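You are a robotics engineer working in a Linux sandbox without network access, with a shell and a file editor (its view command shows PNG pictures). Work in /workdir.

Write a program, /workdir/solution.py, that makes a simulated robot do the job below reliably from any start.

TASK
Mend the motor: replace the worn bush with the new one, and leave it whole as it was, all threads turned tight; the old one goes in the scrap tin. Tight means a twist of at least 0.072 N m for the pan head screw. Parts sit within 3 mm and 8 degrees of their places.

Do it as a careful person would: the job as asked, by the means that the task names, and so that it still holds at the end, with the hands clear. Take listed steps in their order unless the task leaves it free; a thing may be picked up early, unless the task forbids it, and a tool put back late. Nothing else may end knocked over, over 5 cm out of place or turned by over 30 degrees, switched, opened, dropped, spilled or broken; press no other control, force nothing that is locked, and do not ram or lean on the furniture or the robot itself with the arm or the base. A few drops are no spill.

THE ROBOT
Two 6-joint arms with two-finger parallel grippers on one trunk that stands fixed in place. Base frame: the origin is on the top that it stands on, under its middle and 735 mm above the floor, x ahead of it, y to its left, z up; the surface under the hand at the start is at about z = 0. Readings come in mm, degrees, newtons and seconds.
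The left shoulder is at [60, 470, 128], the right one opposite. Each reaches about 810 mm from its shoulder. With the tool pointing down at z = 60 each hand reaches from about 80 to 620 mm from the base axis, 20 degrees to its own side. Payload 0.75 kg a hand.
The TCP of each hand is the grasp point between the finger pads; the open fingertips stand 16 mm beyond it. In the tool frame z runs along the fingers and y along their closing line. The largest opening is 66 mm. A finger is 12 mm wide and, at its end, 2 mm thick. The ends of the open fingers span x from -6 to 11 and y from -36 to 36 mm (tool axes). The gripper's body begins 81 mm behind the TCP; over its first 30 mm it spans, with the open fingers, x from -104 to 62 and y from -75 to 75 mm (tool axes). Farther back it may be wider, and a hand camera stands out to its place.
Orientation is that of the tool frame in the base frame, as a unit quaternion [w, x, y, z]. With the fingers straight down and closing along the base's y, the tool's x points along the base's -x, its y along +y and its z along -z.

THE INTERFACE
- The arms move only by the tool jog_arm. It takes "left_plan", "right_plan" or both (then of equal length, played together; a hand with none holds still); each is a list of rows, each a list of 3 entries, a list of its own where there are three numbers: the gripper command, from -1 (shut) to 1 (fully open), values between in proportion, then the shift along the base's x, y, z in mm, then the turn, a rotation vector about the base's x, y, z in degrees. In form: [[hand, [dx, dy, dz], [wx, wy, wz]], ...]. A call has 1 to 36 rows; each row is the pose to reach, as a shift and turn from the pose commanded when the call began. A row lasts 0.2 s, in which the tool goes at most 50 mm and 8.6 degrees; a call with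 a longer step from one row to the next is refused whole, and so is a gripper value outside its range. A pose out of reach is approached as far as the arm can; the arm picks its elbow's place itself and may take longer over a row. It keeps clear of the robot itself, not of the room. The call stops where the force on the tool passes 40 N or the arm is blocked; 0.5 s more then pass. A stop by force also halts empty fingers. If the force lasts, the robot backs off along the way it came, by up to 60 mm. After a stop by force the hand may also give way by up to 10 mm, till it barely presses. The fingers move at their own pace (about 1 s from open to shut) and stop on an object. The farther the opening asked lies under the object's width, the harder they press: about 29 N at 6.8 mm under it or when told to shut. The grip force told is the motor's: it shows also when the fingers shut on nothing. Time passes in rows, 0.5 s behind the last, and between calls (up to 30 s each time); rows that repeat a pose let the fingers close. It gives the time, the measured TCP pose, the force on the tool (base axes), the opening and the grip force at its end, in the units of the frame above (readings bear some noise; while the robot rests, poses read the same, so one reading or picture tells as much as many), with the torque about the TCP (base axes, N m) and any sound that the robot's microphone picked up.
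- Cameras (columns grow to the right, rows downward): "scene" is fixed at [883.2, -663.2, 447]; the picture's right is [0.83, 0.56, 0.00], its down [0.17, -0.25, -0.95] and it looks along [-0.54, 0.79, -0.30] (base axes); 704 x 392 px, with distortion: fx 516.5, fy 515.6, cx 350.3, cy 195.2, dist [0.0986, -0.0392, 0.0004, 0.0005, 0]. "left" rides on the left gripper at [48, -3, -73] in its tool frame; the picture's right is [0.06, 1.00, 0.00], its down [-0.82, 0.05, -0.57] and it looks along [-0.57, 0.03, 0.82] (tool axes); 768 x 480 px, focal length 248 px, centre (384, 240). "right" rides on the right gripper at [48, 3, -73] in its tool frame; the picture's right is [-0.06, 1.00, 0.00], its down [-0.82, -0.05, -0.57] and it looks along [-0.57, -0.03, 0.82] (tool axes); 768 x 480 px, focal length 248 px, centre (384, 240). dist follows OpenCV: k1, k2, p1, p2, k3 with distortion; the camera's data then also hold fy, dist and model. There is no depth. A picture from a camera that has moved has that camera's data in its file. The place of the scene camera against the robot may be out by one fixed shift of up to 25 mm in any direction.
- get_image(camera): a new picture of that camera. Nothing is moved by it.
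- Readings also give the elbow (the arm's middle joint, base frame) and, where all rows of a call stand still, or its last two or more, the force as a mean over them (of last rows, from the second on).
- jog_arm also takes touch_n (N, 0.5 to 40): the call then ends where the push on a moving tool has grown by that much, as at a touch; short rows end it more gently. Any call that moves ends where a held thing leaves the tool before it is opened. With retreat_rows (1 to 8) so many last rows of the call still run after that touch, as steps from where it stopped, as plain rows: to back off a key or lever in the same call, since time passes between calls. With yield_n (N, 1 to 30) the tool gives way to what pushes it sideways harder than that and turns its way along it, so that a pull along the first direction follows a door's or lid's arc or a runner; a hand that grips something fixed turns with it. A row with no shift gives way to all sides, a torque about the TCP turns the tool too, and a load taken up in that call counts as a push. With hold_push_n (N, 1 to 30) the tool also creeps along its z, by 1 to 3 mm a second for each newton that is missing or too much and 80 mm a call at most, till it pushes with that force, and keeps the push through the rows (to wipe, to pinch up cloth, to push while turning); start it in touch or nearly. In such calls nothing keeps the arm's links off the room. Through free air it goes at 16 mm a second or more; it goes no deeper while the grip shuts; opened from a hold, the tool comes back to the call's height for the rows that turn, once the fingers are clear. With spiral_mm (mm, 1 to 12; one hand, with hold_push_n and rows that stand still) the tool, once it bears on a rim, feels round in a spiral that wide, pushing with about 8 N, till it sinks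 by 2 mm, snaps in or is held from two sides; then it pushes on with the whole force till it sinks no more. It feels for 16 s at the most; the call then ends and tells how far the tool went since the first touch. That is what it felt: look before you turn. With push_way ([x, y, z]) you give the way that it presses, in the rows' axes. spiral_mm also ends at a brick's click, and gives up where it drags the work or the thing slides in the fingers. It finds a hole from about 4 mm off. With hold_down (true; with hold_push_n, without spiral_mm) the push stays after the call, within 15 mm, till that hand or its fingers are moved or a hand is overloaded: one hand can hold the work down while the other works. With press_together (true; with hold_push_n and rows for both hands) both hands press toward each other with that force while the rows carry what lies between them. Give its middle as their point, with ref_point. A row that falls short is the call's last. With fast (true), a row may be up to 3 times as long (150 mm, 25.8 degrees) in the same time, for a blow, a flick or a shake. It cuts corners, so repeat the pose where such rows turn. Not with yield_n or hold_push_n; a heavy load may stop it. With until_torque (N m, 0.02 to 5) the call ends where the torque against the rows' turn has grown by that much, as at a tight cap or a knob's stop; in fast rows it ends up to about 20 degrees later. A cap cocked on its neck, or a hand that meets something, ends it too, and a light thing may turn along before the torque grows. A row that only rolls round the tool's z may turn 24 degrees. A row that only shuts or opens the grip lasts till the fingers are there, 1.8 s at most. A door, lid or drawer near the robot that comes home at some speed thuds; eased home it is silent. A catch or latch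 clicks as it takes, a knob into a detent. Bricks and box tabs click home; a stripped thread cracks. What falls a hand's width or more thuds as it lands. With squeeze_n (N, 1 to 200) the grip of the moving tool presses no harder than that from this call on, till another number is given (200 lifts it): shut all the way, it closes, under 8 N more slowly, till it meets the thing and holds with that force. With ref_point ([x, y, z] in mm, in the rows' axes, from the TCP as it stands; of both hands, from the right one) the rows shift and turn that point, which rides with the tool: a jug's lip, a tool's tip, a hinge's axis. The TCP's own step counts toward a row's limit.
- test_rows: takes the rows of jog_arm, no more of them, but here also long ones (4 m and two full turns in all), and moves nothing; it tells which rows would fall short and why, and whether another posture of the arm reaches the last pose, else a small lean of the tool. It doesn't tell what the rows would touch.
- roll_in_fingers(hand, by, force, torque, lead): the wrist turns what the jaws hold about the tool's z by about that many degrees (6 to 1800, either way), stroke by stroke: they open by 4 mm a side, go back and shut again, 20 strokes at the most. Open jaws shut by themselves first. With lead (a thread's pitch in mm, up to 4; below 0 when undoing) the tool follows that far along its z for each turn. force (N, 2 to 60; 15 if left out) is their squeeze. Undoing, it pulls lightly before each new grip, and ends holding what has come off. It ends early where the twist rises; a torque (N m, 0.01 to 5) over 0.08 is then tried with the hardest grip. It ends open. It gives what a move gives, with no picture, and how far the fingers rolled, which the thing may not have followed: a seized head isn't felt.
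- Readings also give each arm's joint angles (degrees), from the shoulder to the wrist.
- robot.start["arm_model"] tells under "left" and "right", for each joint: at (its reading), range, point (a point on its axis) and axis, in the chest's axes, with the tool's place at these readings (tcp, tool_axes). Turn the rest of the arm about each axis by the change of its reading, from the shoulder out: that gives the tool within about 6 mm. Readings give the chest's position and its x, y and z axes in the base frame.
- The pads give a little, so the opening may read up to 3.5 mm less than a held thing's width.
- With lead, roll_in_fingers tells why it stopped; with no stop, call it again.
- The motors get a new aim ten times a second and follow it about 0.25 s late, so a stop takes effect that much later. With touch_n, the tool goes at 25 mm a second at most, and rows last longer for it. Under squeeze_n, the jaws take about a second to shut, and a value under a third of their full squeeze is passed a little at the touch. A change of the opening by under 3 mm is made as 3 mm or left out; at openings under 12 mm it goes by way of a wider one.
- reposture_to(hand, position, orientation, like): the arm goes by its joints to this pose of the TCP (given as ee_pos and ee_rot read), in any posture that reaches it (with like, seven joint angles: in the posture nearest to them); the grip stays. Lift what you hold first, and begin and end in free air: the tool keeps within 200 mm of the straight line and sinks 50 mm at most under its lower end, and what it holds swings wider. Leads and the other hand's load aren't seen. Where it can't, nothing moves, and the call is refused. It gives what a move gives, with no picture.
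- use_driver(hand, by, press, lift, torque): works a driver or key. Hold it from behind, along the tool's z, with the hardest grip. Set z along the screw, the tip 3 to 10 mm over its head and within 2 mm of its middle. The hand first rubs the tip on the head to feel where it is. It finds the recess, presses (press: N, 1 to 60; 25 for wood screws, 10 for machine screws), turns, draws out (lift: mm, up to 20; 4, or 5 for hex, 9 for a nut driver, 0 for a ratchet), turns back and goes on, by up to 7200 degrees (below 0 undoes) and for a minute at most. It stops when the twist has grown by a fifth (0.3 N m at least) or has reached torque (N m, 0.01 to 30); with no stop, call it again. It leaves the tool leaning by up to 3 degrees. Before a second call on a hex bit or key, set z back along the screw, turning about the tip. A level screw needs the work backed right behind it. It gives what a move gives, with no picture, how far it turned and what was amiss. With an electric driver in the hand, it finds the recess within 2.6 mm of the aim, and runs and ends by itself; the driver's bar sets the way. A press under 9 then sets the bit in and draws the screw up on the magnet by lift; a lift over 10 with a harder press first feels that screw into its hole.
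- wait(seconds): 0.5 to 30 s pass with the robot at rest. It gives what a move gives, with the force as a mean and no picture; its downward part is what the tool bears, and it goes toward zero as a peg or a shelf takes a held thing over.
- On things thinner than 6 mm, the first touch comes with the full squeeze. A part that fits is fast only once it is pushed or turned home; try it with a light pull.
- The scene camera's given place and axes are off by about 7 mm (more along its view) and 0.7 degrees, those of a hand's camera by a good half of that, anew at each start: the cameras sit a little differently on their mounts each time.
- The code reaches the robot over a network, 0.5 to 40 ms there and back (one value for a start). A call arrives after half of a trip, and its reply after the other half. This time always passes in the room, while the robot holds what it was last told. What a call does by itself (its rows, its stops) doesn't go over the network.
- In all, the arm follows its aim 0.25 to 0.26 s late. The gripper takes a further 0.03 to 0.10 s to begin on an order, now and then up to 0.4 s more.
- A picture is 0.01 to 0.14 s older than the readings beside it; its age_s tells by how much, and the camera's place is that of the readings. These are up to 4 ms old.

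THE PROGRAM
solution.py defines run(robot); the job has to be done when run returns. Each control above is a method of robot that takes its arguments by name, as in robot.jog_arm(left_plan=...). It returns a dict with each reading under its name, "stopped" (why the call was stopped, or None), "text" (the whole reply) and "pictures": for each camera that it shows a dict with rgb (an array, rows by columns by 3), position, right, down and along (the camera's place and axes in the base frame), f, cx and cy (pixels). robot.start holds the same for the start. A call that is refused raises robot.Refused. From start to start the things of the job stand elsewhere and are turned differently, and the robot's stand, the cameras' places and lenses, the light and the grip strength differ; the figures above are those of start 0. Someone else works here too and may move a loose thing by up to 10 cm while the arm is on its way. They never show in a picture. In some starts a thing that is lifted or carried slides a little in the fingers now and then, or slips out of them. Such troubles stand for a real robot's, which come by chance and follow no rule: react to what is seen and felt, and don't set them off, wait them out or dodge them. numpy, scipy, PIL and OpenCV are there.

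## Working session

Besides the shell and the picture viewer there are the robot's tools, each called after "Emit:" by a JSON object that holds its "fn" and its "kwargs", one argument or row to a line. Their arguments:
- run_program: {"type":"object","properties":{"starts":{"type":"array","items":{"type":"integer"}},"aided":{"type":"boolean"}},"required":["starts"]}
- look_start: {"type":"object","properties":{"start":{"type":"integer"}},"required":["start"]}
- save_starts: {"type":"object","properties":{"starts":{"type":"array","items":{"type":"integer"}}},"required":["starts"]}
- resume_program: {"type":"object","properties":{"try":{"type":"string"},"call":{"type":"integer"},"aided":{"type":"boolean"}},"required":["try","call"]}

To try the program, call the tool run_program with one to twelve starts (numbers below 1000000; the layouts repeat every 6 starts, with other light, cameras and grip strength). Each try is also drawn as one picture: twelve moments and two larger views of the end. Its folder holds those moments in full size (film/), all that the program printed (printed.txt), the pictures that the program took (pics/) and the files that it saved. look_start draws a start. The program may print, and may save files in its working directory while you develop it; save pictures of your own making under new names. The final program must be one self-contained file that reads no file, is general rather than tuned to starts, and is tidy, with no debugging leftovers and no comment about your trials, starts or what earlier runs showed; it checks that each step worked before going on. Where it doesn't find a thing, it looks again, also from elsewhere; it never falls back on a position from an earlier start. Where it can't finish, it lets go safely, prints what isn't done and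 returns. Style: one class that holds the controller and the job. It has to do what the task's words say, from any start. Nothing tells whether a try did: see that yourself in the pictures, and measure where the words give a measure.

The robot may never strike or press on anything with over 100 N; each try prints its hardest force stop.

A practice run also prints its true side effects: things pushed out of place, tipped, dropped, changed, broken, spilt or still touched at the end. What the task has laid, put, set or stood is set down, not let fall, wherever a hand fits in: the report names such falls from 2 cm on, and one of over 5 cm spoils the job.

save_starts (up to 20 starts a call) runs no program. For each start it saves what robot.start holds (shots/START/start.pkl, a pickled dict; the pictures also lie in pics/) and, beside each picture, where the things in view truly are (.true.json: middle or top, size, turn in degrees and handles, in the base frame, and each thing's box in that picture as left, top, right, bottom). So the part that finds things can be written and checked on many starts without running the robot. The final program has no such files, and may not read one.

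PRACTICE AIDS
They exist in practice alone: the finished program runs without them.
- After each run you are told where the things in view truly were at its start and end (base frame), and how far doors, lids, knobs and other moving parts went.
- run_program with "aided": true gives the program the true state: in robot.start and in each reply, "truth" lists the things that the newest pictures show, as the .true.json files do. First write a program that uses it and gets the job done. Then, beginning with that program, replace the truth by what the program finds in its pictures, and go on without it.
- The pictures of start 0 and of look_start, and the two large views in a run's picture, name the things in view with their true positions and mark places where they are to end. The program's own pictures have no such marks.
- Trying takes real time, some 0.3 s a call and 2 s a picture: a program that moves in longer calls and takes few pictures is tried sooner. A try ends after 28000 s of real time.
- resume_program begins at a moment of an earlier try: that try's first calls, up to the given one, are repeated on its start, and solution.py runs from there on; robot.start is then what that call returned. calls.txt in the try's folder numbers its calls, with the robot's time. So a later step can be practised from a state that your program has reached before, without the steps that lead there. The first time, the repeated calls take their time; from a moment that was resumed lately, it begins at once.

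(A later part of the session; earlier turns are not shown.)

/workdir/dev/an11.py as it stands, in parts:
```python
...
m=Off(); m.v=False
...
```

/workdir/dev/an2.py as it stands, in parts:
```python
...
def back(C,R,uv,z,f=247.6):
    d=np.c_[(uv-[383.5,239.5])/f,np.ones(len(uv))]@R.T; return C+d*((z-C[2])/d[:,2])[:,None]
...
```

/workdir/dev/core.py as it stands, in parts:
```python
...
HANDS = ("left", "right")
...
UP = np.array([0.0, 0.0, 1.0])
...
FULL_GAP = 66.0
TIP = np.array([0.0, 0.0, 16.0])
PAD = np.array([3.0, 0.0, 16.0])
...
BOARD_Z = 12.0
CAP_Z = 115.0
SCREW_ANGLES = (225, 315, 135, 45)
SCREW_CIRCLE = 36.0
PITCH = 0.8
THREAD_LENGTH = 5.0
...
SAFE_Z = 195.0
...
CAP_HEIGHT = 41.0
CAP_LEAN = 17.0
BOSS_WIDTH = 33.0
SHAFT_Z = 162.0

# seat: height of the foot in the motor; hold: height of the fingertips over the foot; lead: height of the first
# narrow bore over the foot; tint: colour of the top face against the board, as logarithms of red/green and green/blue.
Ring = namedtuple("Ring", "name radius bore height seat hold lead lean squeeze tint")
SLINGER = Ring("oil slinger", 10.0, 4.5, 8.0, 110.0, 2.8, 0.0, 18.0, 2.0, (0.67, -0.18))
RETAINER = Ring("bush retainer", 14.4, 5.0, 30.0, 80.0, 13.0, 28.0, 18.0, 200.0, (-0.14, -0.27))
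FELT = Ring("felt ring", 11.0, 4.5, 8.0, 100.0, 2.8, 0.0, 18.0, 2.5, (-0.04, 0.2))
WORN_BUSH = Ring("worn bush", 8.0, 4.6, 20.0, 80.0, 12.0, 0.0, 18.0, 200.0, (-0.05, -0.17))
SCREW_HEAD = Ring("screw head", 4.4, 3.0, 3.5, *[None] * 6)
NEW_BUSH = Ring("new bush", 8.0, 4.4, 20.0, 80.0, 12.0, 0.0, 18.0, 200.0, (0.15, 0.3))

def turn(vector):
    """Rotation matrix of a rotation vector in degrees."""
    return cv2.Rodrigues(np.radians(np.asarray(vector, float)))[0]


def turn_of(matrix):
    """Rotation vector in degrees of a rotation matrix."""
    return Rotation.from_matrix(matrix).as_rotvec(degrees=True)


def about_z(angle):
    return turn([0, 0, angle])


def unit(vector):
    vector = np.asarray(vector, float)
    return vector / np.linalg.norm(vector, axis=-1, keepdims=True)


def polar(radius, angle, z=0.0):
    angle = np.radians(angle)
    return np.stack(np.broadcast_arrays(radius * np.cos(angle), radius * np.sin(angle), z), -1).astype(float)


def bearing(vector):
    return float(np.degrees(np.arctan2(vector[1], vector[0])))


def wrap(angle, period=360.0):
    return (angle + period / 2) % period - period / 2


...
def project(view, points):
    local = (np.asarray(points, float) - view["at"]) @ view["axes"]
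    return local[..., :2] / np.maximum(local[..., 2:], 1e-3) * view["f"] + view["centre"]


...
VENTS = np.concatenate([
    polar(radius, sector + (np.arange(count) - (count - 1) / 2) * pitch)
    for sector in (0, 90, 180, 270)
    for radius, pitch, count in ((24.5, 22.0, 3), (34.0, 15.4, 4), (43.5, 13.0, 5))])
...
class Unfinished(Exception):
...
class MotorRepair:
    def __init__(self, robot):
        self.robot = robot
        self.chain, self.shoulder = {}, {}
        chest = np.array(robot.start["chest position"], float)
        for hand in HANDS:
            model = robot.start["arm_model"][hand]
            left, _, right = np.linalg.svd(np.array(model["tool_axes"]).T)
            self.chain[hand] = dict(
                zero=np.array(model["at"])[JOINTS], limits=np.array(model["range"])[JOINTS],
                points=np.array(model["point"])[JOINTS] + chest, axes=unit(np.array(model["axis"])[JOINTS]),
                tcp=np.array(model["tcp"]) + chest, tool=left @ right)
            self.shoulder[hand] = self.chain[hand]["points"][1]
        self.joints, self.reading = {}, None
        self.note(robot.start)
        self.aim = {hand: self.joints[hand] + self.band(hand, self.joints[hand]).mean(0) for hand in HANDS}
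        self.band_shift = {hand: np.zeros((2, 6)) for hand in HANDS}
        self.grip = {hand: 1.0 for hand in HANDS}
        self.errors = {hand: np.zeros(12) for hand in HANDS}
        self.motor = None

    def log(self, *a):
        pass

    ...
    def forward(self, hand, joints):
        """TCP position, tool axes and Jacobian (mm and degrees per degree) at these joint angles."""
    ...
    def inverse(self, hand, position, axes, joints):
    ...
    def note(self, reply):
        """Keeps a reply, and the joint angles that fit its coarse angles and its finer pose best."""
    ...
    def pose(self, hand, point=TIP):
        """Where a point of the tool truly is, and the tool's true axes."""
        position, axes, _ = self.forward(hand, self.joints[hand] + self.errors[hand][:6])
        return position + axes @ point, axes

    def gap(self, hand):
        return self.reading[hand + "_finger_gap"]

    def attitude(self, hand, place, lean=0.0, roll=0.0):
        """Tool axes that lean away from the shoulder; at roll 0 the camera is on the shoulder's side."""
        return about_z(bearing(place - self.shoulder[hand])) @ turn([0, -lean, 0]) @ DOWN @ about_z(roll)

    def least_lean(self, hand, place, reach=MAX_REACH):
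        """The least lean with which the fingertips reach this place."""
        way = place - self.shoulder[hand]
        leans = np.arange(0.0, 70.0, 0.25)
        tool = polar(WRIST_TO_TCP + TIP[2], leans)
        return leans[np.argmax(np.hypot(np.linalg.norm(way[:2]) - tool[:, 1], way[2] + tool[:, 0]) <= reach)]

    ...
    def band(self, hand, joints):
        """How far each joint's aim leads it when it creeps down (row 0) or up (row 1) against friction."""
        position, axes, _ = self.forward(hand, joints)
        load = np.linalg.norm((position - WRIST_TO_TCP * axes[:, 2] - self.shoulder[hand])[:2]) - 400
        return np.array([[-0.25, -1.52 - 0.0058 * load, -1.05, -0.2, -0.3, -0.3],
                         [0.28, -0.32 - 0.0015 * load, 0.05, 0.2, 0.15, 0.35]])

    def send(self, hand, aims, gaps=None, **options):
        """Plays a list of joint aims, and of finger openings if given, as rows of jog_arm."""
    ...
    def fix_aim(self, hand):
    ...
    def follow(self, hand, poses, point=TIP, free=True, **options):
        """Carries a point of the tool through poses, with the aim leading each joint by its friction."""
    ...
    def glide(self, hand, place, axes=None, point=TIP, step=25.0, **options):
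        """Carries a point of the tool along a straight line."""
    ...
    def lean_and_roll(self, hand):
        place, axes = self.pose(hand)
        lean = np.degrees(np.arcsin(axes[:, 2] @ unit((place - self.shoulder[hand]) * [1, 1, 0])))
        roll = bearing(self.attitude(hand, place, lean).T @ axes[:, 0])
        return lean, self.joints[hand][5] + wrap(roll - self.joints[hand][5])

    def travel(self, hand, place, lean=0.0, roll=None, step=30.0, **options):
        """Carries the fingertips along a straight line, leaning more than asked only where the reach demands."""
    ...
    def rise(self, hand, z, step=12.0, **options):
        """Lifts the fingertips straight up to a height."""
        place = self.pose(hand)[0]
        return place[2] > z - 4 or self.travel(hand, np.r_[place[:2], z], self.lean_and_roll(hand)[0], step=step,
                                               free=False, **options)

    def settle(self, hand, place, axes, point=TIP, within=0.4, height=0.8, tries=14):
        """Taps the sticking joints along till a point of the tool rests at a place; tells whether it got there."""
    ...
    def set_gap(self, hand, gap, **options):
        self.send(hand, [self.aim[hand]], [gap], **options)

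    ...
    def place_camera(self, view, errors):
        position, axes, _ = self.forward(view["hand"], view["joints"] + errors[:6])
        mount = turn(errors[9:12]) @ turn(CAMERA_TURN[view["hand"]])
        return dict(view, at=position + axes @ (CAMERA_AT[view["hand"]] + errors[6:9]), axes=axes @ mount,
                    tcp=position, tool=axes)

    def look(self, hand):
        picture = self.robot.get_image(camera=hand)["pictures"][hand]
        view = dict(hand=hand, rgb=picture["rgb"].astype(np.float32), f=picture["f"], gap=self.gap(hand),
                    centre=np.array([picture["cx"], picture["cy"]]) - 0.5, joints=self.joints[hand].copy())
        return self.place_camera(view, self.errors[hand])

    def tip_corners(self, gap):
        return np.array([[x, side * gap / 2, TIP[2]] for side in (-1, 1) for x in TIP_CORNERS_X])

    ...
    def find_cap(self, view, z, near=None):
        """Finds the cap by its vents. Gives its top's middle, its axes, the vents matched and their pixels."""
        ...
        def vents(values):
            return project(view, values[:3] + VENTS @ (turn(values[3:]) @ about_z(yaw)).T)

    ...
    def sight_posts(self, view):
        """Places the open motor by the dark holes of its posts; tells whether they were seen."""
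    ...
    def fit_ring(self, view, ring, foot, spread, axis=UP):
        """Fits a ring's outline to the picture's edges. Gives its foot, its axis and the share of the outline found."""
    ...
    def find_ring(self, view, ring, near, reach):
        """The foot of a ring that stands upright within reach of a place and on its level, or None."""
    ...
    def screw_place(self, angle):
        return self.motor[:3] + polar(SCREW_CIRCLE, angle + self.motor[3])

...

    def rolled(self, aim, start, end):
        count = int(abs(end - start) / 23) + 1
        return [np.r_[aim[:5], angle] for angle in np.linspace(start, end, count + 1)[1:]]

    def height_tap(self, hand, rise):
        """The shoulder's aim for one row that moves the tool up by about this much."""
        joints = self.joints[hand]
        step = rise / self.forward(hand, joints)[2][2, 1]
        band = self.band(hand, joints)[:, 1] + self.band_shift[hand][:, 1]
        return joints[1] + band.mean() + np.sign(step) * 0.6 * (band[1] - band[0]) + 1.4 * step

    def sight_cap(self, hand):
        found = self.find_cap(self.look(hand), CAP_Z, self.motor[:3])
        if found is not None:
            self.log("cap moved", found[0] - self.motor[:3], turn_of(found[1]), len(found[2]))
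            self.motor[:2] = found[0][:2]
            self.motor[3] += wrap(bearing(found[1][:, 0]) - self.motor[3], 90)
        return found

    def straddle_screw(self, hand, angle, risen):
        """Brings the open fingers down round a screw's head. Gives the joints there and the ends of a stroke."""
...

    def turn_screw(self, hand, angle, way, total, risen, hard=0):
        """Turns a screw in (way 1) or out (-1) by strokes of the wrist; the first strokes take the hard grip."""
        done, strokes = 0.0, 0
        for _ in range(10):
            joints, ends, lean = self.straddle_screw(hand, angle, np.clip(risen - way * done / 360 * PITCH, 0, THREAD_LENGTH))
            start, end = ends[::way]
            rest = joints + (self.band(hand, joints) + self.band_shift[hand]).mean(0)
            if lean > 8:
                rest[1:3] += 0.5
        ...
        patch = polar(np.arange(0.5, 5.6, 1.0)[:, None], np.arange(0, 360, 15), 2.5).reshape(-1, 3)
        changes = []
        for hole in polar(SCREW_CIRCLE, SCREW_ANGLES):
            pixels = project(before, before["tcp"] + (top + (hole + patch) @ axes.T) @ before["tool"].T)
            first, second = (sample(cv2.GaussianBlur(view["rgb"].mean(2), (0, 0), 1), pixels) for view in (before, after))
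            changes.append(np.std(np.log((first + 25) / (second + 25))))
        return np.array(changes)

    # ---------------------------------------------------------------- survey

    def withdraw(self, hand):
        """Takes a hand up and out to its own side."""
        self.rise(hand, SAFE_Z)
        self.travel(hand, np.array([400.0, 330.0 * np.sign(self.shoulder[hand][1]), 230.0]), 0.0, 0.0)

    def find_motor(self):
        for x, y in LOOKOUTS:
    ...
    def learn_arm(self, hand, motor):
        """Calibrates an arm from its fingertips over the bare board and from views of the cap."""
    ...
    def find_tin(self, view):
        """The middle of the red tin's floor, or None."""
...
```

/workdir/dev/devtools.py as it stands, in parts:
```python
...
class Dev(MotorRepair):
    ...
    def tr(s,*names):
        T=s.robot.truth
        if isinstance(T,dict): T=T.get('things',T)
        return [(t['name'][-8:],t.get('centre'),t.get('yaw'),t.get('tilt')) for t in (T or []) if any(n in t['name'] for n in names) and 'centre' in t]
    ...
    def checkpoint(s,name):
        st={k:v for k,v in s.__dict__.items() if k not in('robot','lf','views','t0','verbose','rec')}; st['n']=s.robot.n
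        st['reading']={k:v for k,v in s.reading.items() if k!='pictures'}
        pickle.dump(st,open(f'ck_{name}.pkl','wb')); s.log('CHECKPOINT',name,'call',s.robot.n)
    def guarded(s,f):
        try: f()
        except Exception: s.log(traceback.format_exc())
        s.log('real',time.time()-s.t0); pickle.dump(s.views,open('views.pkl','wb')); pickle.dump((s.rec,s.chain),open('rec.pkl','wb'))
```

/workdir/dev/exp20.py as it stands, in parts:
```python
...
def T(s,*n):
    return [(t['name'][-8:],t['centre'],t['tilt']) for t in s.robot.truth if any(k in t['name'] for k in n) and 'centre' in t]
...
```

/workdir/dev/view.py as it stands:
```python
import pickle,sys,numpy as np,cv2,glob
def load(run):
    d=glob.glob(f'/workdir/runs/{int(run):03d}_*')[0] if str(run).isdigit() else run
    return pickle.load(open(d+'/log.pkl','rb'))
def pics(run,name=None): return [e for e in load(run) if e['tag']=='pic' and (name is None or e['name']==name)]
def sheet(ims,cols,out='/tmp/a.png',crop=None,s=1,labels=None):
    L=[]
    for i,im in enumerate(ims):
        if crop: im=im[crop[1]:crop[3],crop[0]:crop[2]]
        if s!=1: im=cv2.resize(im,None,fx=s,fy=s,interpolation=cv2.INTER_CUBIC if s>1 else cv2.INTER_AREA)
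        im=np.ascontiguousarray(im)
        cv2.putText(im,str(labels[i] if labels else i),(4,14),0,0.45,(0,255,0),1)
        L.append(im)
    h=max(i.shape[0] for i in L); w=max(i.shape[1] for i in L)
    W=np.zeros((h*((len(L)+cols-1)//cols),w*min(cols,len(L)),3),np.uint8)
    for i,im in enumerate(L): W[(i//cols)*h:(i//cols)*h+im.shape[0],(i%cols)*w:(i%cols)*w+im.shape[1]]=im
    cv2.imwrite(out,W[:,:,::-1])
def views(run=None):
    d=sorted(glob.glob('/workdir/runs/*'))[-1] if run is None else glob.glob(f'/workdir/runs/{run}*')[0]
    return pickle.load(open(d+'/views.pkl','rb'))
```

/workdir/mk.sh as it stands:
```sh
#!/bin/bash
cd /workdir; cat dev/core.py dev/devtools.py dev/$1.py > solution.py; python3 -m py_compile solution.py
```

```bash
cd /workdir; cp dev/core.py dev/core_v2.py; python3 - <<'EOF'
import re
s=open('dev/core.py').read()
def rep(a,b):
    global s
    assert s.count(a)==1,(s.count(a),a)
    s=s.replace(a,b)
rep("        return lean, self.joints[hand][5] + wrap(roll - self.joints[hand][5])\n","        return lean, roll\n")
rep("""        picture = self.robot.get_image(camera=hand)["pictures"][hand]
""","""        self.note(self.robot.wait(seconds=0.5))
        picture = self.robot.get_image(camera=hand)["pictures"][hand]
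""")
rep("CAP_LEAN = 17.0\n","CAP_LEAN = 17.0\nCAP_ROLL = 160.0\nLOW_Z = 75.0\nSTROKE_LOSS = 8.0\nTIGHT = 0.074\nLOOSE = 0.045\n")
rep("SCREW_ANGLES = (225, 315, 135, 45)","SCREW_ANGLES = (225, 45, 315, 135)")
rep("18.0, 2.0, (0.67","18.0, 3.0, (0.67"); rep("18.0, 2.5, (-0.04","18.0, 3.0, (-0.04")
rep("        self.motor = None\n","        self.motor = None\n        self.places = {}\n")
i=s.index("    def turn_screw("); j=s.index("    # ---------------------------------------------------------------- survey")
new='''    def turn_screw(self, hand, angle, way, total, risen, torque=None):
        """Turns a screw in (way 1) or out (-1) by strokes of the wrist, and gives how far it went.

        With a torque the strokes take the hardest grip and end early: going in once the screw has twice
        withstood that torque, going out once it no longer does. Gives None if that never happens."""
        done, stalls = 0.0, 0
        for _ in range(10):
            joints, ends, lean = self.straddle_screw(hand, angle, np.clip(risen - way * done / 360 * PITCH, 0, THREAD_LENGTH))
            start, end = ends[::way]
            rest = joints + (self.band(hand, joints) + self.band_shift[hand]).mean(0)
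            if lean > 8:
                rest[1:3] += 0.5
            floor = CAP_Z + 7 * np.sin(np.radians(lean))
            held, ended, misses, at = False, False, 0, self.aim[hand][5]
            while misses < 2:
                top = CAP_Z + 2.5 + 0.8 * np.clip(risen - way * done / 360 * PITCH, 0, THREAD_LENGTH)
                z = self.pose(hand)[0][2]
                aims = [np.r_[rest[:5], at]]
                if held and torque:
                    stalled = not self.send(hand, self.rolled(rest, at, end, 8), until_torque=torque)
                    self.log("torque", torque, stalled, self.joints[hand][5] - at, z - floor, self.gap(hand))
                    stalls += stalled and z > floor + 0.2
                    ended = stalls >= 2 if way > 0 else not stalled
                    aims = self.rolled(rest, self.aim[hand][5], end) + [np.r_[rest[:5], end]]
                elif held:
                    aims += self.rolled(rest, at, end) + [np.r_[rest[:5], end]]
                if held:
                    done, at = done + abs(end - at) - STROKE_LOSS, end
                gaps = [(self.grip[hand] + 1) * FULL_GAP / 2] * len(aims)
                if ended or done >= total:
                    aims += [aims[-1]] + self.rolled(rest, at, joints[5])
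                    self.send(hand, aims, gaps + [15] * (len(aims) - len(gaps)))
                    self.set_gap(hand, 19)
                    return done if ended or not torque else None
                aims += [aims[-1]] + self.rolled(rest, at, start)
                at, closing = start, np.r_[rest[:5], start]
                if z > floor + 0.8 * (top - floor) or (way > 0 and lean <= 8 and z < floor + 0.4):
                    aims += [np.r_[rest[0], self.height_tap(hand, floor + 0.45 * (top - floor) - z), closing[2:]], closing]
                aims += [closing, closing]
                gaps += [15] * (len(aims) - len(gaps)) + [0 if torque else 5.5]
                if not self.send(hand, aims + [closing], gaps):
                    break
                held = 7.3 < self.gap(hand) < 10.5 and self.reading[hand + "_gripper_force"] > 8.5
                misses = 0 if held else misses + 1
                self.log("  " if held else "miss", f"{done:.0f} top {top - CAP_Z:.1f}", self.pose(hand)[0] - self.screw_place(angle), self.gap(hand), self.reading[hand + "_gripper_force"])
            self.set_gap(hand, 15)
            self.send(hand, self.rolled(self.aim[hand], self.aim[hand][5], joints[5]))
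            self.set_gap(hand, 19)
            self.rise(hand, CAP_Z + 24)
            self.sight_cap(hand)
        raise Unfinished("a screw's head could not be gripped")

    def undo_screw(self, hand, angle):
        done = self.turn_screw(hand, angle, -1, 900, 0.0, LOOSE)
        if done is None:
            raise Unfinished("a screw does not come loose")
        self.turn_screw(hand, angle, -1, THREAD_LENGTH / PITCH * 360 + 300, 0.0)

    def tighten_screw(self, hand, angle):
        self.turn_screw(hand, angle, 1, THREAD_LENGTH / PITCH * 360, THREAD_LENGTH)
        if self.turn_screw(hand, angle, 1, 1500, 0.0, TIGHT) is None:
            raise Unfinished("a screw does not get tight")

    # ---------------------------------------------------------------- rings

    def on_shaft(self, z):
        return np.r_[self.motor[:2], z]

    def holds(self, hand, width):
        return width - 5 < self.gap(hand) < width + 2

    def go_over(self, hand, place, lean, roll=0.0):
        """Takes the fingertips up, across and down to a place, high enough to clear the motor if they pass it."""
        origin = self.pose(hand)[0]
        way = origin + np.linspace(0, 1, 20)[:, None] * (place - origin)
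        height = SAFE_Z if hand == "right" or np.linalg.norm(way[:, :2] - self.motor[:2], axis=1).min() < 120 else LOW_Z
        if np.linalg.norm((place - origin)[:2]) > 20 or abs(self.lean_and_roll(hand)[1] - roll) > 20:
            self.rise(hand, height, step=25.0)
            self.travel(hand, np.r_[place[:2], max(height, place[2])], lean, roll)
        self.travel(hand, place, lean, roll)

    def grasp(self, hand, place, axes, width, squeeze):
        """Lowers the open fingers round an upright thing and shuts them. Tells whether they hold it."""
        self.set_gap(hand, width + 15)
        self.glide(hand, place + 13 * UP, axes, PAD, step=12)
        self.settle(hand, place + 13 * UP, axes, PAD, within=2.0, height=4.0)
        self.glide(hand, place + UP / 2, axes, PAD, step=4, free=False)
        self.settle(hand, place + UP / 2, axes, PAD, within=1.0, height=0.9, tries=8)
        self.set_gap(hand, 0, squeeze_n=squeeze)
        return self.holds(hand, width)

    def let_go(self, hand, width):
        self.set_gap(hand, width + 13, squeeze_n=200)
        self.rise(hand, self.pose(hand)[0][2] + 30)

    def in_tool(self, hand, place):
        position, axes = self.pose(hand, np.zeros(3))
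        return axes.T @ (place - position)

    def take_ring(self, hand, ring, foot):
        """Grips a standing ring. Gives its foot and its axis in the tool's frame, or None."""
        if not self.grasp(hand, foot + ring.hold * UP, self.attitude(hand, foot, ring.lean), 2 * ring.radius, ring.squeeze):
            self.log("GRASP MISSED", ring.name, self.gap(hand))
            self.let_go(hand, 2 * ring.radius)
            return None
        view = self.look(hand)
        guess = foot - view["tool"][:, 1] * self.in_tool(hand, foot)[1]
        seen, _, share = self.fit_ring(view, ring, guess, [2, 2, 0.01, 0.01, 0.01])
        self.log("took", ring.name, self.in_tool(hand, guess), self.in_tool(hand, seen), share, self.gap(hand), self.reading[hand + "_gripper_force"])
        return Held(ring, self.in_tool(hand, seen if share > 0.5 else guess) * [1, 0, 1], view["tool"].T @ UP)

    def upright(self, hand, axis, place):
        """The tool's axes over a place that put a held thing's axis upright."""
        axes = self.attitude(hand, place)
        normal = np.cross(axes @ axis, UP)
        return turn(unit(normal + 1e-12) * np.degrees(np.arcsin(np.linalg.norm(normal)))) @ axes

    def carry(self, hand, held, place, height):
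        """Carries a ring up to a height, across and down till its foot is at a place. Tells whether it is still held."""
        origin = self.pose(hand, held.foot)[0]
        for way in (np.r_[origin[:2], height], np.r_[place[:2], height], place):
            if np.linalg.norm(way - self.pose(hand, held.foot)[0]) > 5:
                self.glide(hand, way, self.upright(hand, held.axis, way), held.foot, step=18)
            if not self.holds(hand, 2 * held.ring.radius):
                self.log("LOST", held.ring.name, self.pose(hand)[0])
                return False
        return True

    def set_down(self, hand, held, place, height):
        """Stands a ring at a place; tells whether it stayed in the fingers till there."""
        if not self.carry(hand, held, place + 12 * UP, height):
            return False
        self.glide(hand, place - 2.5 * UP, self.upright(hand, held.axis, place), held.foot, step=3, free=False)
        self.log("set down", held.ring.name, self.pose(hand, held.foot)[0] - place, self.reading[hand + "_ft_force"])
        self.let_go(hand, 2 * held.ring.radius)
        return True

    def locate(self, hand, ring, near):
        """Finds a ring on the board: from close above the place where it should be, else from higher up and all round."""
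        self.set_gap(hand, FULL_GAP)
        for shift in (None, (0, 0), (-50, 40), (-50, -40), (30, 0)):
            rough = near
            if shift is not None:
                self.go_over(hand, np.r_[near[:2] + shift, SAFE_Z], 5.0)
                rough = self.find_ring(self.look(hand), ring, near, 130)
            if rough is not None:
                self.go_over(hand, np.r_[rough[:2], LOW_Z], ring.lean)
                foot = self.find_ring(self.look(hand), ring, rough, 20)
                if foot is not None:
                    return foot
        raise Unfinished(f"the {ring.name} was not found")

    def pick_up(self, hand, ring):
        for _ in range(4):
            self.places[ring] = self.locate(hand, ring, self.places[ring])
            held = self.take_ring(hand, ring, self.places[ring])
            if held:
                return held
        raise Unfinished(f"the {ring.name} could not be gripped")

    def sight_shaft(self, hand, lean, roll=0.0):
        for shift in (0.0, 15.0, 30.0):
            self.go_over(hand, self.on_shaft(SHAFT_Z + 20) - shift * unit((self.motor[:3] - self.shoulder[hand]) * [1, 1, 0]), lean, roll)
            view = self.look(hand)
            if self.sight_posts(view):
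                return view
        raise Unfinished("the open motor was not made out")

    def take_off(self, hand, ring, place):
        """Draws a ring off the shaft and stands it on the board."""
        for _ in range(3):
            self.set_gap(hand, 2 * ring.radius + 15)
            self.sight_shaft(hand, ring.lean)
            held = self.take_ring(hand, ring, self.on_shaft(ring.seat))
            if held:
                self.glide(hand, self.on_shaft(SHAFT_Z + 8), None, held.foot, step=6, free=False)
                if self.holds(hand, 2 * ring.radius):
                    break
                self.log("LOST on shaft", ring.name)
                self.let_go(hand, 2 * ring.radius)
        else:
            raise Unfinished(f"the {ring.name} does not come off the shaft")
        self.places[ring] = place
        self.set_down(hand, held, place, SHAFT_Z + 14)
        self.places[ring] = self.locate(hand, ring, place)

    def stir(self, hand, place, axes, point, radius):
        """Carries a point of the tool once round a place and back to it."""
        circle = place + polar(radius, np.arange(0, 361, 45))
        return self.follow(hand, [(way, axes) for way in [*circle, place]], point, free=False)

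    def press_down(self, hand, place, axes, point, limit, radii):
        """Lowers a point of the tool toward a place, stirring while it stays above a height. Tells whether it got below."""
        self.glide(hand, place, axes, point, step=2.5, free=False)
        for radius in radii:
            self.log("pressing", radius, self.pose(hand, point)[0] - np.r_[place[:2], limit], self.reading[hand + "_ft_force"], self.gap(hand))
            if self.pose(hand, point)[0][2] < limit:
                return True
            self.stir(hand, place - UP, axes, point, radius)
        return self.pose(hand, point)[0][2] < limit

    def has_slid(self, view, held):
        expected, axis = view["tcp"] + view["tool"] @ held.foot, view["tool"] @ held.axis
        foot, seen_axis, share = self.fit_ring(view, held.ring, expected, [2, 2, 0.01, 3, 3], axis)
        top = held.ring.height * (seen_axis - axis) + foot - expected
        self.log("in hand", held.ring.name, foot - expected, top, np.degrees(seen_axis - axis), share)
        return np.linalg.norm(top) > 2.0

    def slide_on(self, hand, held):
        """Threads a held ring on the shaft and lowers it to its seat; tells whether it went on."""
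        ring, axes = held.ring, self.upright(hand, held.axis, self.motor[:3])
        bore = held.foot + ring.lead * held.axis
        view = self.look(hand)
        self.sight_posts(view)
        if self.has_slid(view, held):
            return False
        self.glide(hand, self.on_shaft(SHAFT_Z + 4), axes, bore, step=5, free=False)
        self.settle(hand, self.on_shaft(SHAFT_Z + 3), axes, bore, within=0.5, height=1.5, tries=10)
        if not self.press_down(hand, self.on_shaft(SHAFT_Z - 8), axes, bore, SHAFT_Z - 5, (0.8, 1.2, 1.6, 2.0)):
            return False
        self.glide(hand, self.on_shaft(ring.seat + 10), axes, held.foot, step=6, free=False)
        if not self.press_down(hand, self.on_shaft(ring.seat - 3), axes, held.foot, ring.seat + 1.8, (0.6, 1.0, 1.4)):
            return False
        self.let_go(hand, 2 * ring.radius)
        return True

    def put_on(self, hand, ring):
        """Takes a ring from the board and seats it on the shaft."""
        for _ in range(5):
            held = self.pick_up(hand, ring)
            if not self.carry(hand, held, self.on_shaft(SHAFT_Z + 14), SHAFT_Z + 14):
                continue
            if self.slide_on(hand, held):
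                view = self.sight_shaft(hand, ring.lean)
                foot, _, share = self.fit_ring(view, ring, self.on_shaft(ring.seat), [0.3, 0.3, 4, 0.01, 0.01])
                self.log("SEATED", ring.name, foot - self.on_shaft(ring.seat), share)
                return
            self.log("AGAIN", ring.name)
            self.set_down(hand, held, self.places[ring], SHAFT_Z + 14)
        raise Unfinished(f"the {ring.name} does not go on the shaft")

    # ---------------------------------------------------------------- cap

    def cap_in_hand(self, hand, view, cap):
        """Corrects the place and axes of the held cap's top in the tool's frame by its vents."""
        top, axes = view["tcp"] + view["tool"] @ cap.top, view["tool"] @ cap.axes
        found = self.find_cap(view, top[2], top)
        if found is None:
            self.log("cap in hand not seen")
            return cap
        seen = found[1] @ about_z(90 * round(wrap(bearing(axes[:, 0]) - bearing(found[1][:, 0])) / 90))
        self.log("cap in hand", found[0] - top, turn_of(seen @ axes.T), len(found[2]))
        return Cap(view["tool"].T @ (found[0] - view["tcp"]), view["tool"].T @ seen)

    def grip_cap(self, hand, top, yaw):
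        place = top + 6 * UP
        if not self.grasp(hand, place, self.attitude(hand, place, CAP_LEAN, CAP_ROLL), BOSS_WIDTH - 1.5, 200):
            self.log("CAP MISSED", self.gap(hand))
            self.let_go(hand, BOSS_WIDTH)
            return None
        view = self.look(hand)
        return self.cap_in_hand(hand, view, Cap(self.in_tool(hand, top), view["tool"].T @ about_z(yaw)))

    def take_cap_off(self, hand, place):
        """Lifts the cap off with its loose screws hanging in it and stands it on the board."""
        for _ in range(4):
            self.set_gap(hand, BOSS_WIDTH + 15)
            self.go_over(hand, self.on_shaft(SHAFT_Z + 20), CAP_LEAN, CAP_ROLL)
            self.sight_cap(hand)
            cap = self.grip_cap(hand, self.motor[:3], self.motor[3])
            if cap is None:
                continue
            top, axes = self.pose(hand, cap.top)
            before = self.reading[hand + "_ft_force"]
            self.glide(hand, top + 16 * UP, axes, cap.top, step=3, free=False)
            self.log("cap lift", self.pose(hand, cap.top)[0] - top, before, self.reading[hand + "_ft_force"])
            self.look(hand)
            if self.pose(hand, cap.top)[0][2] > top[2] + 11:
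                break
            self.glide(hand, top - UP, axes, cap.top, step=3, free=False)
            self.let_go(hand, BOSS_WIDTH)
            for angle in SCREW_ANGLES:
                self.turn_screw(hand, angle, -1, 500, THREAD_LENGTH - 1)
        else:
            raise Unfinished("the cap does not come off")
        high = SHAFT_Z + CAP_HEIGHT + 10
        self.glide(hand, self.on_shaft(high), axes, cap.top, step=10, free=False)
        swing = bearing(place - self.shoulder[hand]) - bearing(top - self.shoulder[hand])
        axes, top = about_z(swing) @ axes, place + CAP_HEIGHT * UP
        self.glide(hand, np.r_[top[:2], high], axes, cap.top, step=18)
        self.glide(hand, top + 12 * UP, axes, cap.top, step=15)
        if not self.holds(hand, BOSS_WIDTH - 1.5):
            raise Unfinished("the cap slipped out of the fingers")
        self.glide(hand, top - 2.5 * UP, axes, cap.top, step=2.5, free=False)
        self.let_go(hand, BOSS_WIDTH + 2)
        return np.r_[top, self.motor[3] + swing]

    def screw_heads(self, view, feet, axis):
        """How far each screw's head is seen from where it is expected, and whether it was seen at all."""
        offsets, shares = [], []
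        for foot in feet:
            fits = [self.fit_ring(view, SCREW_HEAD, foot + start, [1.5, 1.5, 0.01, 0.01, 0.01], axis)
                    for start in np.r_[[[0, 0, 0]], polar(1.3, [0, 120, 240])]]
            seen, _, share = max(fits, key=lambda fit: fit[2])
            offsets.append(seen - foot)
            shares.append(share)
        self.log("heads", np.array(offsets)[:, :2].round(1).tolist(), np.array(shares))
        return np.array(offsets), np.array(shares) > 0.6

    def screw_pattern(self, view, cap):
        """The middle and axes of the pattern in which the screws hang in the cap's wide holes, in the tool's frame."""
        top, axes = view["tcp"] + view["tool"] @ cap.top, view["tool"] @ cap.axes
        holes = polar(SCREW_CIRCLE, SCREW_ANGLES)
        offsets, seen = self.screw_heads(view, top + holes @ axes.T, axes[:, 2])
        offsets = offsets @ axes * seen[:, None] * [1, 1, 0]

        def misses(values):
            return np.linalg.norm(offsets - np.r_[values[:2], 0] - np.radians(values[2]) * np.cross(UP, holes), axis=1) * seen

        values = least_squares(lambda v: np.r_[misses(v) ** 2, 0.05 * v], np.zeros(3)).x
        self.log("pattern", values, misses(values))
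        return Cap(cap.top + cap.axes @ np.r_[values[:2], 0], cap.axes @ about_z(values[2]))

    def enter_screws(self, hand, cap):
        """Lowers the held cap just till its screws dip into the posts; tells whether all four did."""
        pattern = self.screw_pattern(self.look(hand), cap)
        axes = about_z(self.motor[3]) @ pattern.axes.T
        self.glide(hand, self.on_shaft(CAP_Z + 15), axes, pattern.top, step=3, free=False)
        self.settle(hand, self.on_shaft(CAP_Z + 14), axes, pattern.top, within=0.4, height=1.5)
        self.log("peck from", self.pose(hand, pattern.top)[0] - self.motor[:3])
        self.glide(hand, self.on_shaft(CAP_Z + 9), axes, pattern.top, step=2, free=False)
        self.log("peck to", self.pose(hand, pattern.top)[0] - self.motor[:3])
        self.settle(hand, self.on_shaft(CAP_Z + 7), axes, pattern.top, within=0.8, height=1.0)
        view = self.look(hand)
        level = self.pose(hand, cap.top)[0][2] - CAP_Z
        offsets, seen = self.screw_heads(view, [self.screw_place(angle) + level * UP for angle in SCREW_ANGLES], UP)
        self.log("PECK", level)
        return seen.all() and np.linalg.norm(offsets - offsets.mean(0), axis=1).max() < 1.5

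    def put_cap_on(self, hand, parked):
        """Takes the cap from the board and seats it on the motor, with each screw in its post."""
        self.sight_shaft(hand, CAP_LEAN, CAP_ROLL)
        for _ in range(4):
            self.set_gap(hand, BOSS_WIDTH + 15)
            self.go_over(hand, parked[:3] + 65 * UP, CAP_LEAN, CAP_ROLL)
            found = self.find_cap(self.look(hand), parked[2])
            if found is not None:
                parked = np.r_[found[0][:2], parked[2], parked[3] + wrap(bearing(found[1][:, 0]) - parked[3], 90)]
                cap = self.grip_cap(hand, parked[:3], parked[3])
                if cap:
                    break
        else:
            raise Unfinished("the cap could not be taken up again")
        high = SHAFT_Z + CAP_HEIGHT + 10
        self.glide(hand, np.r_[parked[:2], high], None, cap.top, step=15)
        axes = about_z(self.motor[3]) @ cap.axes.T
        self.glide(hand, self.on_shaft(high), axes, cap.top, step=18)
        if not self.holds(hand, BOSS_WIDTH - 1.5):
            raise Unfinished("the cap slipped out of the fingers")
        for attempt in range(8):
            self.glide(hand, self.on_shaft(CAP_Z + 20), axes, cap.top, step=8 if attempt == 0 else 3, free=False)
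            cap = self.cap_in_hand(hand, self.look(hand), cap)
            axes = about_z(self.motor[3]) @ cap.axes.T
            if self.enter_screws(hand, cap):
                break
            self.stir(hand, self.on_shaft(CAP_Z + 8), axes, cap.top, 1.2)
        else:
            raise Unfinished("the screws do not find their posts")
        if not self.press_down(hand, self.on_shaft(CAP_Z - 3), axes, cap.top, CAP_Z + 1.2, (0.6, 1.0, 1.4)):
            raise Unfinished("the cap does not go home")
        self.let_go(hand, BOSS_WIDTH)

'''
s=s[:i]+new+s[j:]
rep("""    def rolled(self, aim, start, end):
        count = int(abs(end - start) / 23) + 1""","""    def rolled(self, aim, start, end, step=23):
        count = int(abs(end - start) / step) + 1""")
rep('''NEW_BUSH = Ring(''','''Held = namedtuple("Held", "ring foot axis")
Cap = namedtuple("Cap", "top axes")
NEW_BUSH = Ring(''')
s+='''
    def survey(self):
        """Calibrates both arms on the motor, and swings them about their bases till they agree on its place."""
        for hand in HANDS:
            self.fix_aim(hand)
        self.withdraw("left")
        right = self.learn_arm("right", self.find_motor())
        self.withdraw("right")
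        left = self.learn_arm("left", right)
        self.withdraw("left")
        arms = {"left": left[:3] - self.shoulder["left"], "right": right[:3] - self.shoulder["right"]}
        swings = np.degrees(np.linalg.solve(np.c_[np.cross(UP, arms["left"]), np.cross(arms["right"], UP)][:2], (right - left)[:2]))
        for hand, swing in zip(HANDS, swings):
            self.errors[hand][0] += swing * self.chain[hand]["axes"][0, 2]
        self.motor = np.r_[self.shoulder["right"] + about_z(swings[1]) @ arms["right"], right[3] + swings[1]]
        self.log("SURVEY", swings, self.motor)

    def beside_motor(self, dx, dy, z=BOARD_Z):
        return np.r_[self.motor[:2] + [dx, dy], z]

    def locate_tin(self, hand):
        for dx, dy in ((-30, 300), (-30, 220), (-30, 380), (60, 300)):
            self.go_over(hand, self.beside_motor(dx, dy, SAFE_Z), 0.0)
            tin = self.find_tin(self.look(hand))
            if tin is not None:
                return tin
        raise Unfinished("the scrap tin was not found")

    def scrap(self, hand, ring):
        tin = self.locate_tin(hand)
        held = self.pick_up(hand, ring)
        self.carry(hand, held, tin + 40 * UP, 60.0)
        self.find_tin(self.look(hand))
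        self.set_down(hand, held, tin, 56.0)
        self.look(hand)

    def fetch(self, hand, ring, place):
        held = self.pick_up(hand, ring)
        self.set_down(hand, held, place, 50.0)
        self.places[ring] = self.locate(hand, ring, place)
'''
open('dev/core.py','w').write(s)
EOF
cat > dev/exp21.py <<'EOF'

def run(robot):
    s=Dev(robot); s.guarded(lambda: go(s))
def go(s):
    s.survey(); s.checkpoint('cal')
    s.look('right')
    s.places[NEW_BUSH]=s.beside_motor(50,150)
    s.log(s.locate_tin('left'),s.tr('tin'))
    s.fetch('left',NEW_BUSH,s.beside_motor(-95,95)); s.log(s.tr('bush'))
    s.withdraw('left')
    held=s.pick_up('right',NEW_BUSH); s.set_down('right',held,s.beside_motor(-55,-150),SHAFT_Z+14)
    s.places[NEW_BUSH]=s.beside_motor(-55,-150)
    held=s.pick_up('right',NEW_BUSH); s.carry('right',held,s.on_shaft(176),176); s.has_slid(s.look('right'),held); s.set_down('right',held,s.beside_motor(-95,95),SHAFT_Z+14)
    s.places[NEW_BUSH]=s.beside_motor(-95,95)
    s.withdraw('right')
    s.scrap('left',NEW_BUSH); s.log(s.tr('bush','tin'))
    s.withdraw('left')
EOF
./mk.sh exp21
```

```text
(no output)
```

Emit:
{"fn": "run_program", "kwargs": {
  "starts": [3],
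  "aided": true
}}

```text
start 3: the program ran to its end; ended at 142 s after 125 calls; force stops 0; side effects: none; picture: runs/035_start3/film.png
truly, at the start (base frame, mm): new bush middle [480.0, 100.0, 22.0], turned 90.0 degrees; vented end cap middle [430.0, -50.0, 104.0], turned 90.0 degrees; pan head screw middle [405.0, -75.0, 110.0], turned 90.0 degrees; pan head screw middle [455.0, -75.0, 110.0], turned 90.0 degrees; pan head screw middle [455.0, -24.0, 110.0], turned 90.0 degrees; scrap tin top [390.0, 250.0, 16.0], turned 90.0 degrees; motor leaflet middle [180.0, -73.0, 133.0], turned 88.0 degrees; customer motor middle [415.0, -50.0, 87.0], turned 90.0 degrees; scrap tin middle [390.0, 250.0, 23.0], turned 90.0 degrees; motor service board middle [460.0, -50.0, 19.0], turned 90.0 degrees; service screwdriver middle [560.0, 240.0, 27.0], turned -90.0 degrees
truly, at the end (base frame, mm): new bush middle [480.0, 100.0, 22.0], turned 86.0 degrees; vented end cap middle [430.0, -50.0, 104.0], turned 90.0 degrees; pan head screw middle [405.0, -75.0, 110.0], turned 90.0 degrees; pan head screw middle [455.0, -75.0, 110.0], turned 90.0 degrees; pan head screw middle [455.0, -24.0, 110.0], turned 90.0 degrees; customer motor middle [415.0, -50.0, 87.0], turned 90.0 degrees; scrap tin middle [390.0, 250.0, 23.0], turned 90.0 degrees; motor service board middle [460.0, -50.0, 19.0], turned 90.0 degrees; service screwdriver middle [560.0, 240.0, 27.0], turned -90.0 degrees; motor leaflet middle [180.0, -73.0, 133.0], turned 88.0 degrees
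```

```bash
cd /workdir; ./L 220 | grep -v "settled\|vents"
```

```text
[6 8s] lookout 410 -70 (array([425.38, -59.6 , 110.85]), 40)
[10 12s] fingertips right True
[29 39s] calib right [-0.    0.37 -0.4  -2.65 -3.87  0.64  1.32 -2.58 -1.92  0.11  0.53  0.13] [449.75 -56.85 115.    -1.47] 0.97 0.23
[32 41s] calib right [-0.    0.42 -0.49 -2.64 -3.82  0.44  1.3  -2.7  -1.92  0.05  0.54  0.1 ] [449.85 -56.7  115.    -1.24] 0.91 0.24
[38 49s] fingertips left False
[42 52s] fingertips left True
[61 79s] calib left [-0.01  0.76 -1.17  0.84 -0.57  1.59 -1.61 -0.68  4.72 -0.05 -0.34 -0.44] [432.32 -54.32 115.    -0.27] 1.61 0.22
[64 81s] calib left [ 0.    0.78 -1.2   0.81 -0.54  1.6  -1.62 -0.7   4.73 -0.06 -0.33 -0.44] [432.37 -54.28 115.    -0.26] 1.64 0.21
[66 85s] SURVEY [0.93 1.24] [440.79 -48.34 115.     0.01]
[66 85s] CHECKPOINT cal call 66
[72 89s] tin? [399.45 251.5 ] [ 88. 108.] 9452.0
[72 89s] [399.45 251.5   16.  ] [('crap tin', [390.0, 250.0, 23.0], 90.0, 0)]
[77 94s] ring new bush [490.62 101.6   12.  ] 0.62 0.91 [-0.14 -0.17] 0.4
[77 94s] ring new bush [481.85 111.2   12.  ] 0.45 0.64 [0.16 0.09] -0.44
[87 104s] GRASP MISSED new bush 0.0
[93 109s] ring new bush [491.25 101.25  12.  ] 0.62 0.95 [-0.13 -0.19] 0.37
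[93 109s] ring new bush [482.47 110.44  12.  ] 0.48 0.73 [0.18 0.35] -0.51
[99 116s] GRASP MISSED new bush 0.0
[105 121s] ring new bush [491.38 101.93  12.  ] 0.62 0.96 [-0.14 -0.18] 0.4
[105 121s] ring new bush [482.84 110.65  12.  ] 0.47 0.65 [0.17 0.32] -0.49
[113 130s] GRASP MISSED new bush 0.0
[119 135s] ring new bush [491.33 101.03  12.  ] 0.62 0.96 [-0.13 -0.23] 0.29
[119 135s] ring new bush [482.33 109.66  12.  ] 0.49 0.73 [0.19 0.38] -0.53
[123 140s] GRASP MISSED new bush 0.0
[125 142s] Traceback (most recent call last):
  File "solution.py", line 1163, in guarded
    try: f()
         ~^^
  File "solution.py", line 1168, in <lambda>
    s=Dev(robot); s.guarded(lambda: go(s))
                                    ~~^^^
  File "solution.py", line 1174, in go
    s.fetch('left',NEW_BUSH,s.beside_motor(-95,95)); s.log(s.tr('bush'))
    ~~~~~~~^^^^^^^^^^^^^^^^^^^^^^^^^^^^^^^^^^^^^^^^
  File "solution.py", line 1117, in fetch
    held = self.pick_up(hand, ring)
  File "solution.py", line 803, in pick_up
    raise Unfinished(f"the {ring.name} could not be gripped")
<run_path>.Unfinished: the new bush could not be gripped

[125 142s] real 75.45
```

```bash
cd /workdir; python3 - <<'EOF'
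import sys; sys.path.insert(0,'dev')
from view import *
V=views('035')
for v in V: print(v['id'],v['hand'],v['n'],end='; ')
sheet([V[i]['rgb'] for i in (1,18,19,20)],2,'/tmp/a.png',s=0.9)
EOF
```

```text
0 right 6; 1 right 10; 2 right 14; 3 right 17; 4 right 20; 5 right 23; 6 right 26; 7 right 29; 8 right 32; 9 left 38; 10 left 42; 11 left 46; 12 left 49; 13 left 52; 14 left 55; 15 left 58; 16 left 61; 17 left 64; 18 right 68; 19 left 72; 20 left 77; 21 left 93; 22 left 105; 23 left 119; 
```

View /tmp/a.png

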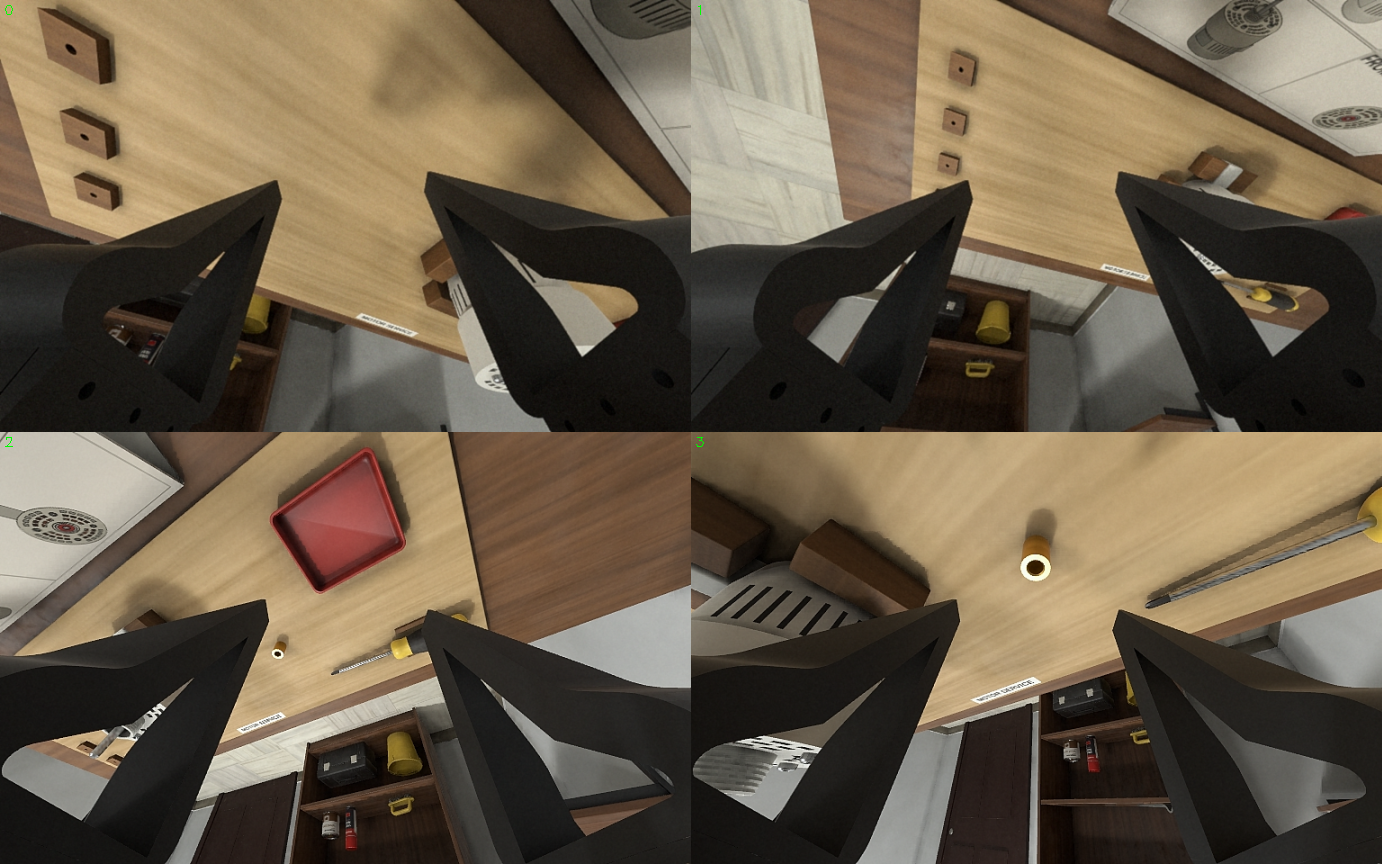

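```bash
cd /workdir; cat > dev/an15.py <<'EOF'
import sys; sys.path.insert(0,'/workdir/dev')
from an11 import *
import pickle
rec,chain=pickle.load(open('/workdir/runs/035_start3/rec.pkl','rb')); m.chain=chain
m.shoulder={h:chain[h]['points'][1] for h in HANDS}
h='right'; motor=np.array([430,-50,115.,0]); back=unit((m.shoulder[h]-motor[:3])*[1,1,0])
def jq(place,lean,roll):
    lean=max(lean,m.least_lean(h,place)); ax=m.attitude(h,place,lean,roll)
    q,miss=m.inverse(h,place-ax@TIP,ax,np.array([45,25,60,0,80,roll*1.])); assert miss<1,(place,lean,roll,miss); return q
def V(q): return dict(hand=h,joints=q,f=247.6,centre=np.array([383.5,239.5]))
def analyse(poses,touch=()):
    Q=[jq(motor[:3]+s*back+z*UP,l,r) for s,z,l,r in poses]
    spread=np.array([1,1,1,3,3,6,3,3,3,.4,.4,.4,20,20,1e-3,10])
    def mis(v):
        P=[v/spread]; pl=motor+v[12:]
        w=m.place_camera(V(Q[0]),v[:12]); P.append(project(w,w['tcp']+m.tip_corners(66)@w['tool'].T).ravel()/.15)
        for q in Q: P.append(project(m.place_camera(V(q),v[:12]),VENTS@about_z(pl[3]).T+pl[:3]).ravel()/np.sqrt(48*.03))
        for t in touch:
            p,R,_=m.forward(h,jq(np.array(t,float),18,0)+v[:6]); P.append([(p+R@TIP)[2]/.5])
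        return np.concatenate(P)
    def out(v):
        o=[v[12:14]@back[:2]]
        for t in ([375,-265,15],[375,-330,15],[335,45,25]):
            p,R,_=m.forward(h,jq(np.array(t,float),18,0)+v[:6]); o.append((p+R@TIP)[2])
        return np.array(o+[v[1],v[2],v[4]])
    J=np.array([(mis(e*1e-3)-mis(e*0))/1e-3 for e in np.eye(16)]).T; G=np.array([(out(e*1e-3)-out(e*0))/1e-3 for e in np.eye(16)]).T
    for q,p in zip(Q,poses):
        px=project(m.place_camera(V(q),np.zeros(12)),motor[:3])
        if p not in base: print('   ',p,q,px)
    return np.sqrt(np.diag(G@np.linalg.inv(J.T@J)@G.T))
base=[(10,80,14,0),(10,70,12,75),(25,68,8,150),(10,70,20,75),(10,70,14,-60),(0,90,26,0),(25,68,8,-20)]
print('base',analyse(base))
for ex in ([(120,70,35,0)],[(120,40,20,0)],[(150,80,45,0)],[(80,90,0,0)],[(-40,70,35,0)],[(-50,60,35,160)],[(120,70,35,0),(-50,60,35,160)],[(60,150,20,0)],[(100,180,20,0)],[(100,180,20,0),(120,20,25,0)]):
    print(ex,analyse(base+ex))
print('touch',analyse(base,[(375,-265,12)]),analyse(base,[(375,-330,12),(335,45,12)]))
EOF
python3 dev/an15.py
```

```text
base [0.95 0.15 0.16 0.22 0.08 0.14 0.23]
    (120, 70, 35, 0) [ 48.64  -6.62 110.33   0.01  41.35  -0.04] [387.08 200.95]
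[(120, 70, 35, 0)] [0.45 0.13 0.13 0.21 0.07 0.12 0.17]
    (120, 40, 20, 0) [ 48.64   2.69 100.24   0.    57.13  -0.04] [390.08 266.31]
[(120, 40, 20, 0)] [0.56 0.13 0.13 0.22 0.06 0.12 0.18]
    (150, 80, 45, 0) [ 48.64 -16.96 123.37  -0.01  28.65  -0.03] [386.25 178.06]
[(150, 80, 45, 0)] [0.35 0.14 0.14 0.21 0.07 0.13 0.16]
    (80, 90, 0, 0) [48.64 25.67 55.09  0.   99.3  -0.04] [388.85 241.56]
[(80, 90, 0, 0)] [0.85 0.15 0.16 0.22 0.08 0.14 0.2 ]
    (-40, 70, 35, 0) [48.64 24.   69.07  0.   51.99 -0.04] [371.08 -22.04]
[(-40, 70, 35, 0)] [0.64 0.1  0.12 0.17 0.08 0.11 0.09]
    (-50, 60, 35, 160) [ 48.62  26.32  67.28   0.03  51.36 159.93] [349.83 295.18]
[(-50, 60, 35, 160)] [0.73 0.15 0.16 0.22 0.08 0.12 0.14]
    (120, 70, 35, 0) [ 48.64  -6.62 110.33   0.01  41.35  -0.04] [387.08 200.95]
    (-50, 60, 35, 160) [ 48.62  26.32  67.28   0.03  51.36 159.93] [349.83 295.18]
[(120, 70, 35, 0), (-50, 60, 35, 160)] [0.37 0.13 0.12 0.21 0.05 0.09 0.13]
    (60, 150, 20, 0) [48.64 14.53 63.08  0.   82.44 -0.04] [383.78 133.62]
[(60, 150, 20, 0)] [0.49 0.15 0.16 0.21 0.08 0.14 0.13]
    (100, 180, 20, 0) [48.64  7.21 67.4   0.   85.45 -0.04] [385.13 150.64]
[(100, 180, 20, 0)] [0.44 0.15 0.16 0.21 0.08 0.14 0.13]
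    (100, 180, 20, 0) [48.64  7.21 67.4   0.   85.45 -0.04] [385.13 150.64]
    (120, 20, 25, 0) [ 48.64   0.95 107.8    0.    46.31  -0.04] [390.39 274.9 ]
[(100, 180, 20, 0), (120, 20, 25, 0)] [0.34 0.11 0.11 0.2  0.06 0.1  0.12]
touch [0.95 0.15 0.15 0.22 0.08 0.14 0.23] [0.94 0.14 0.15 0.2  0.08 0.14 0.23]
```

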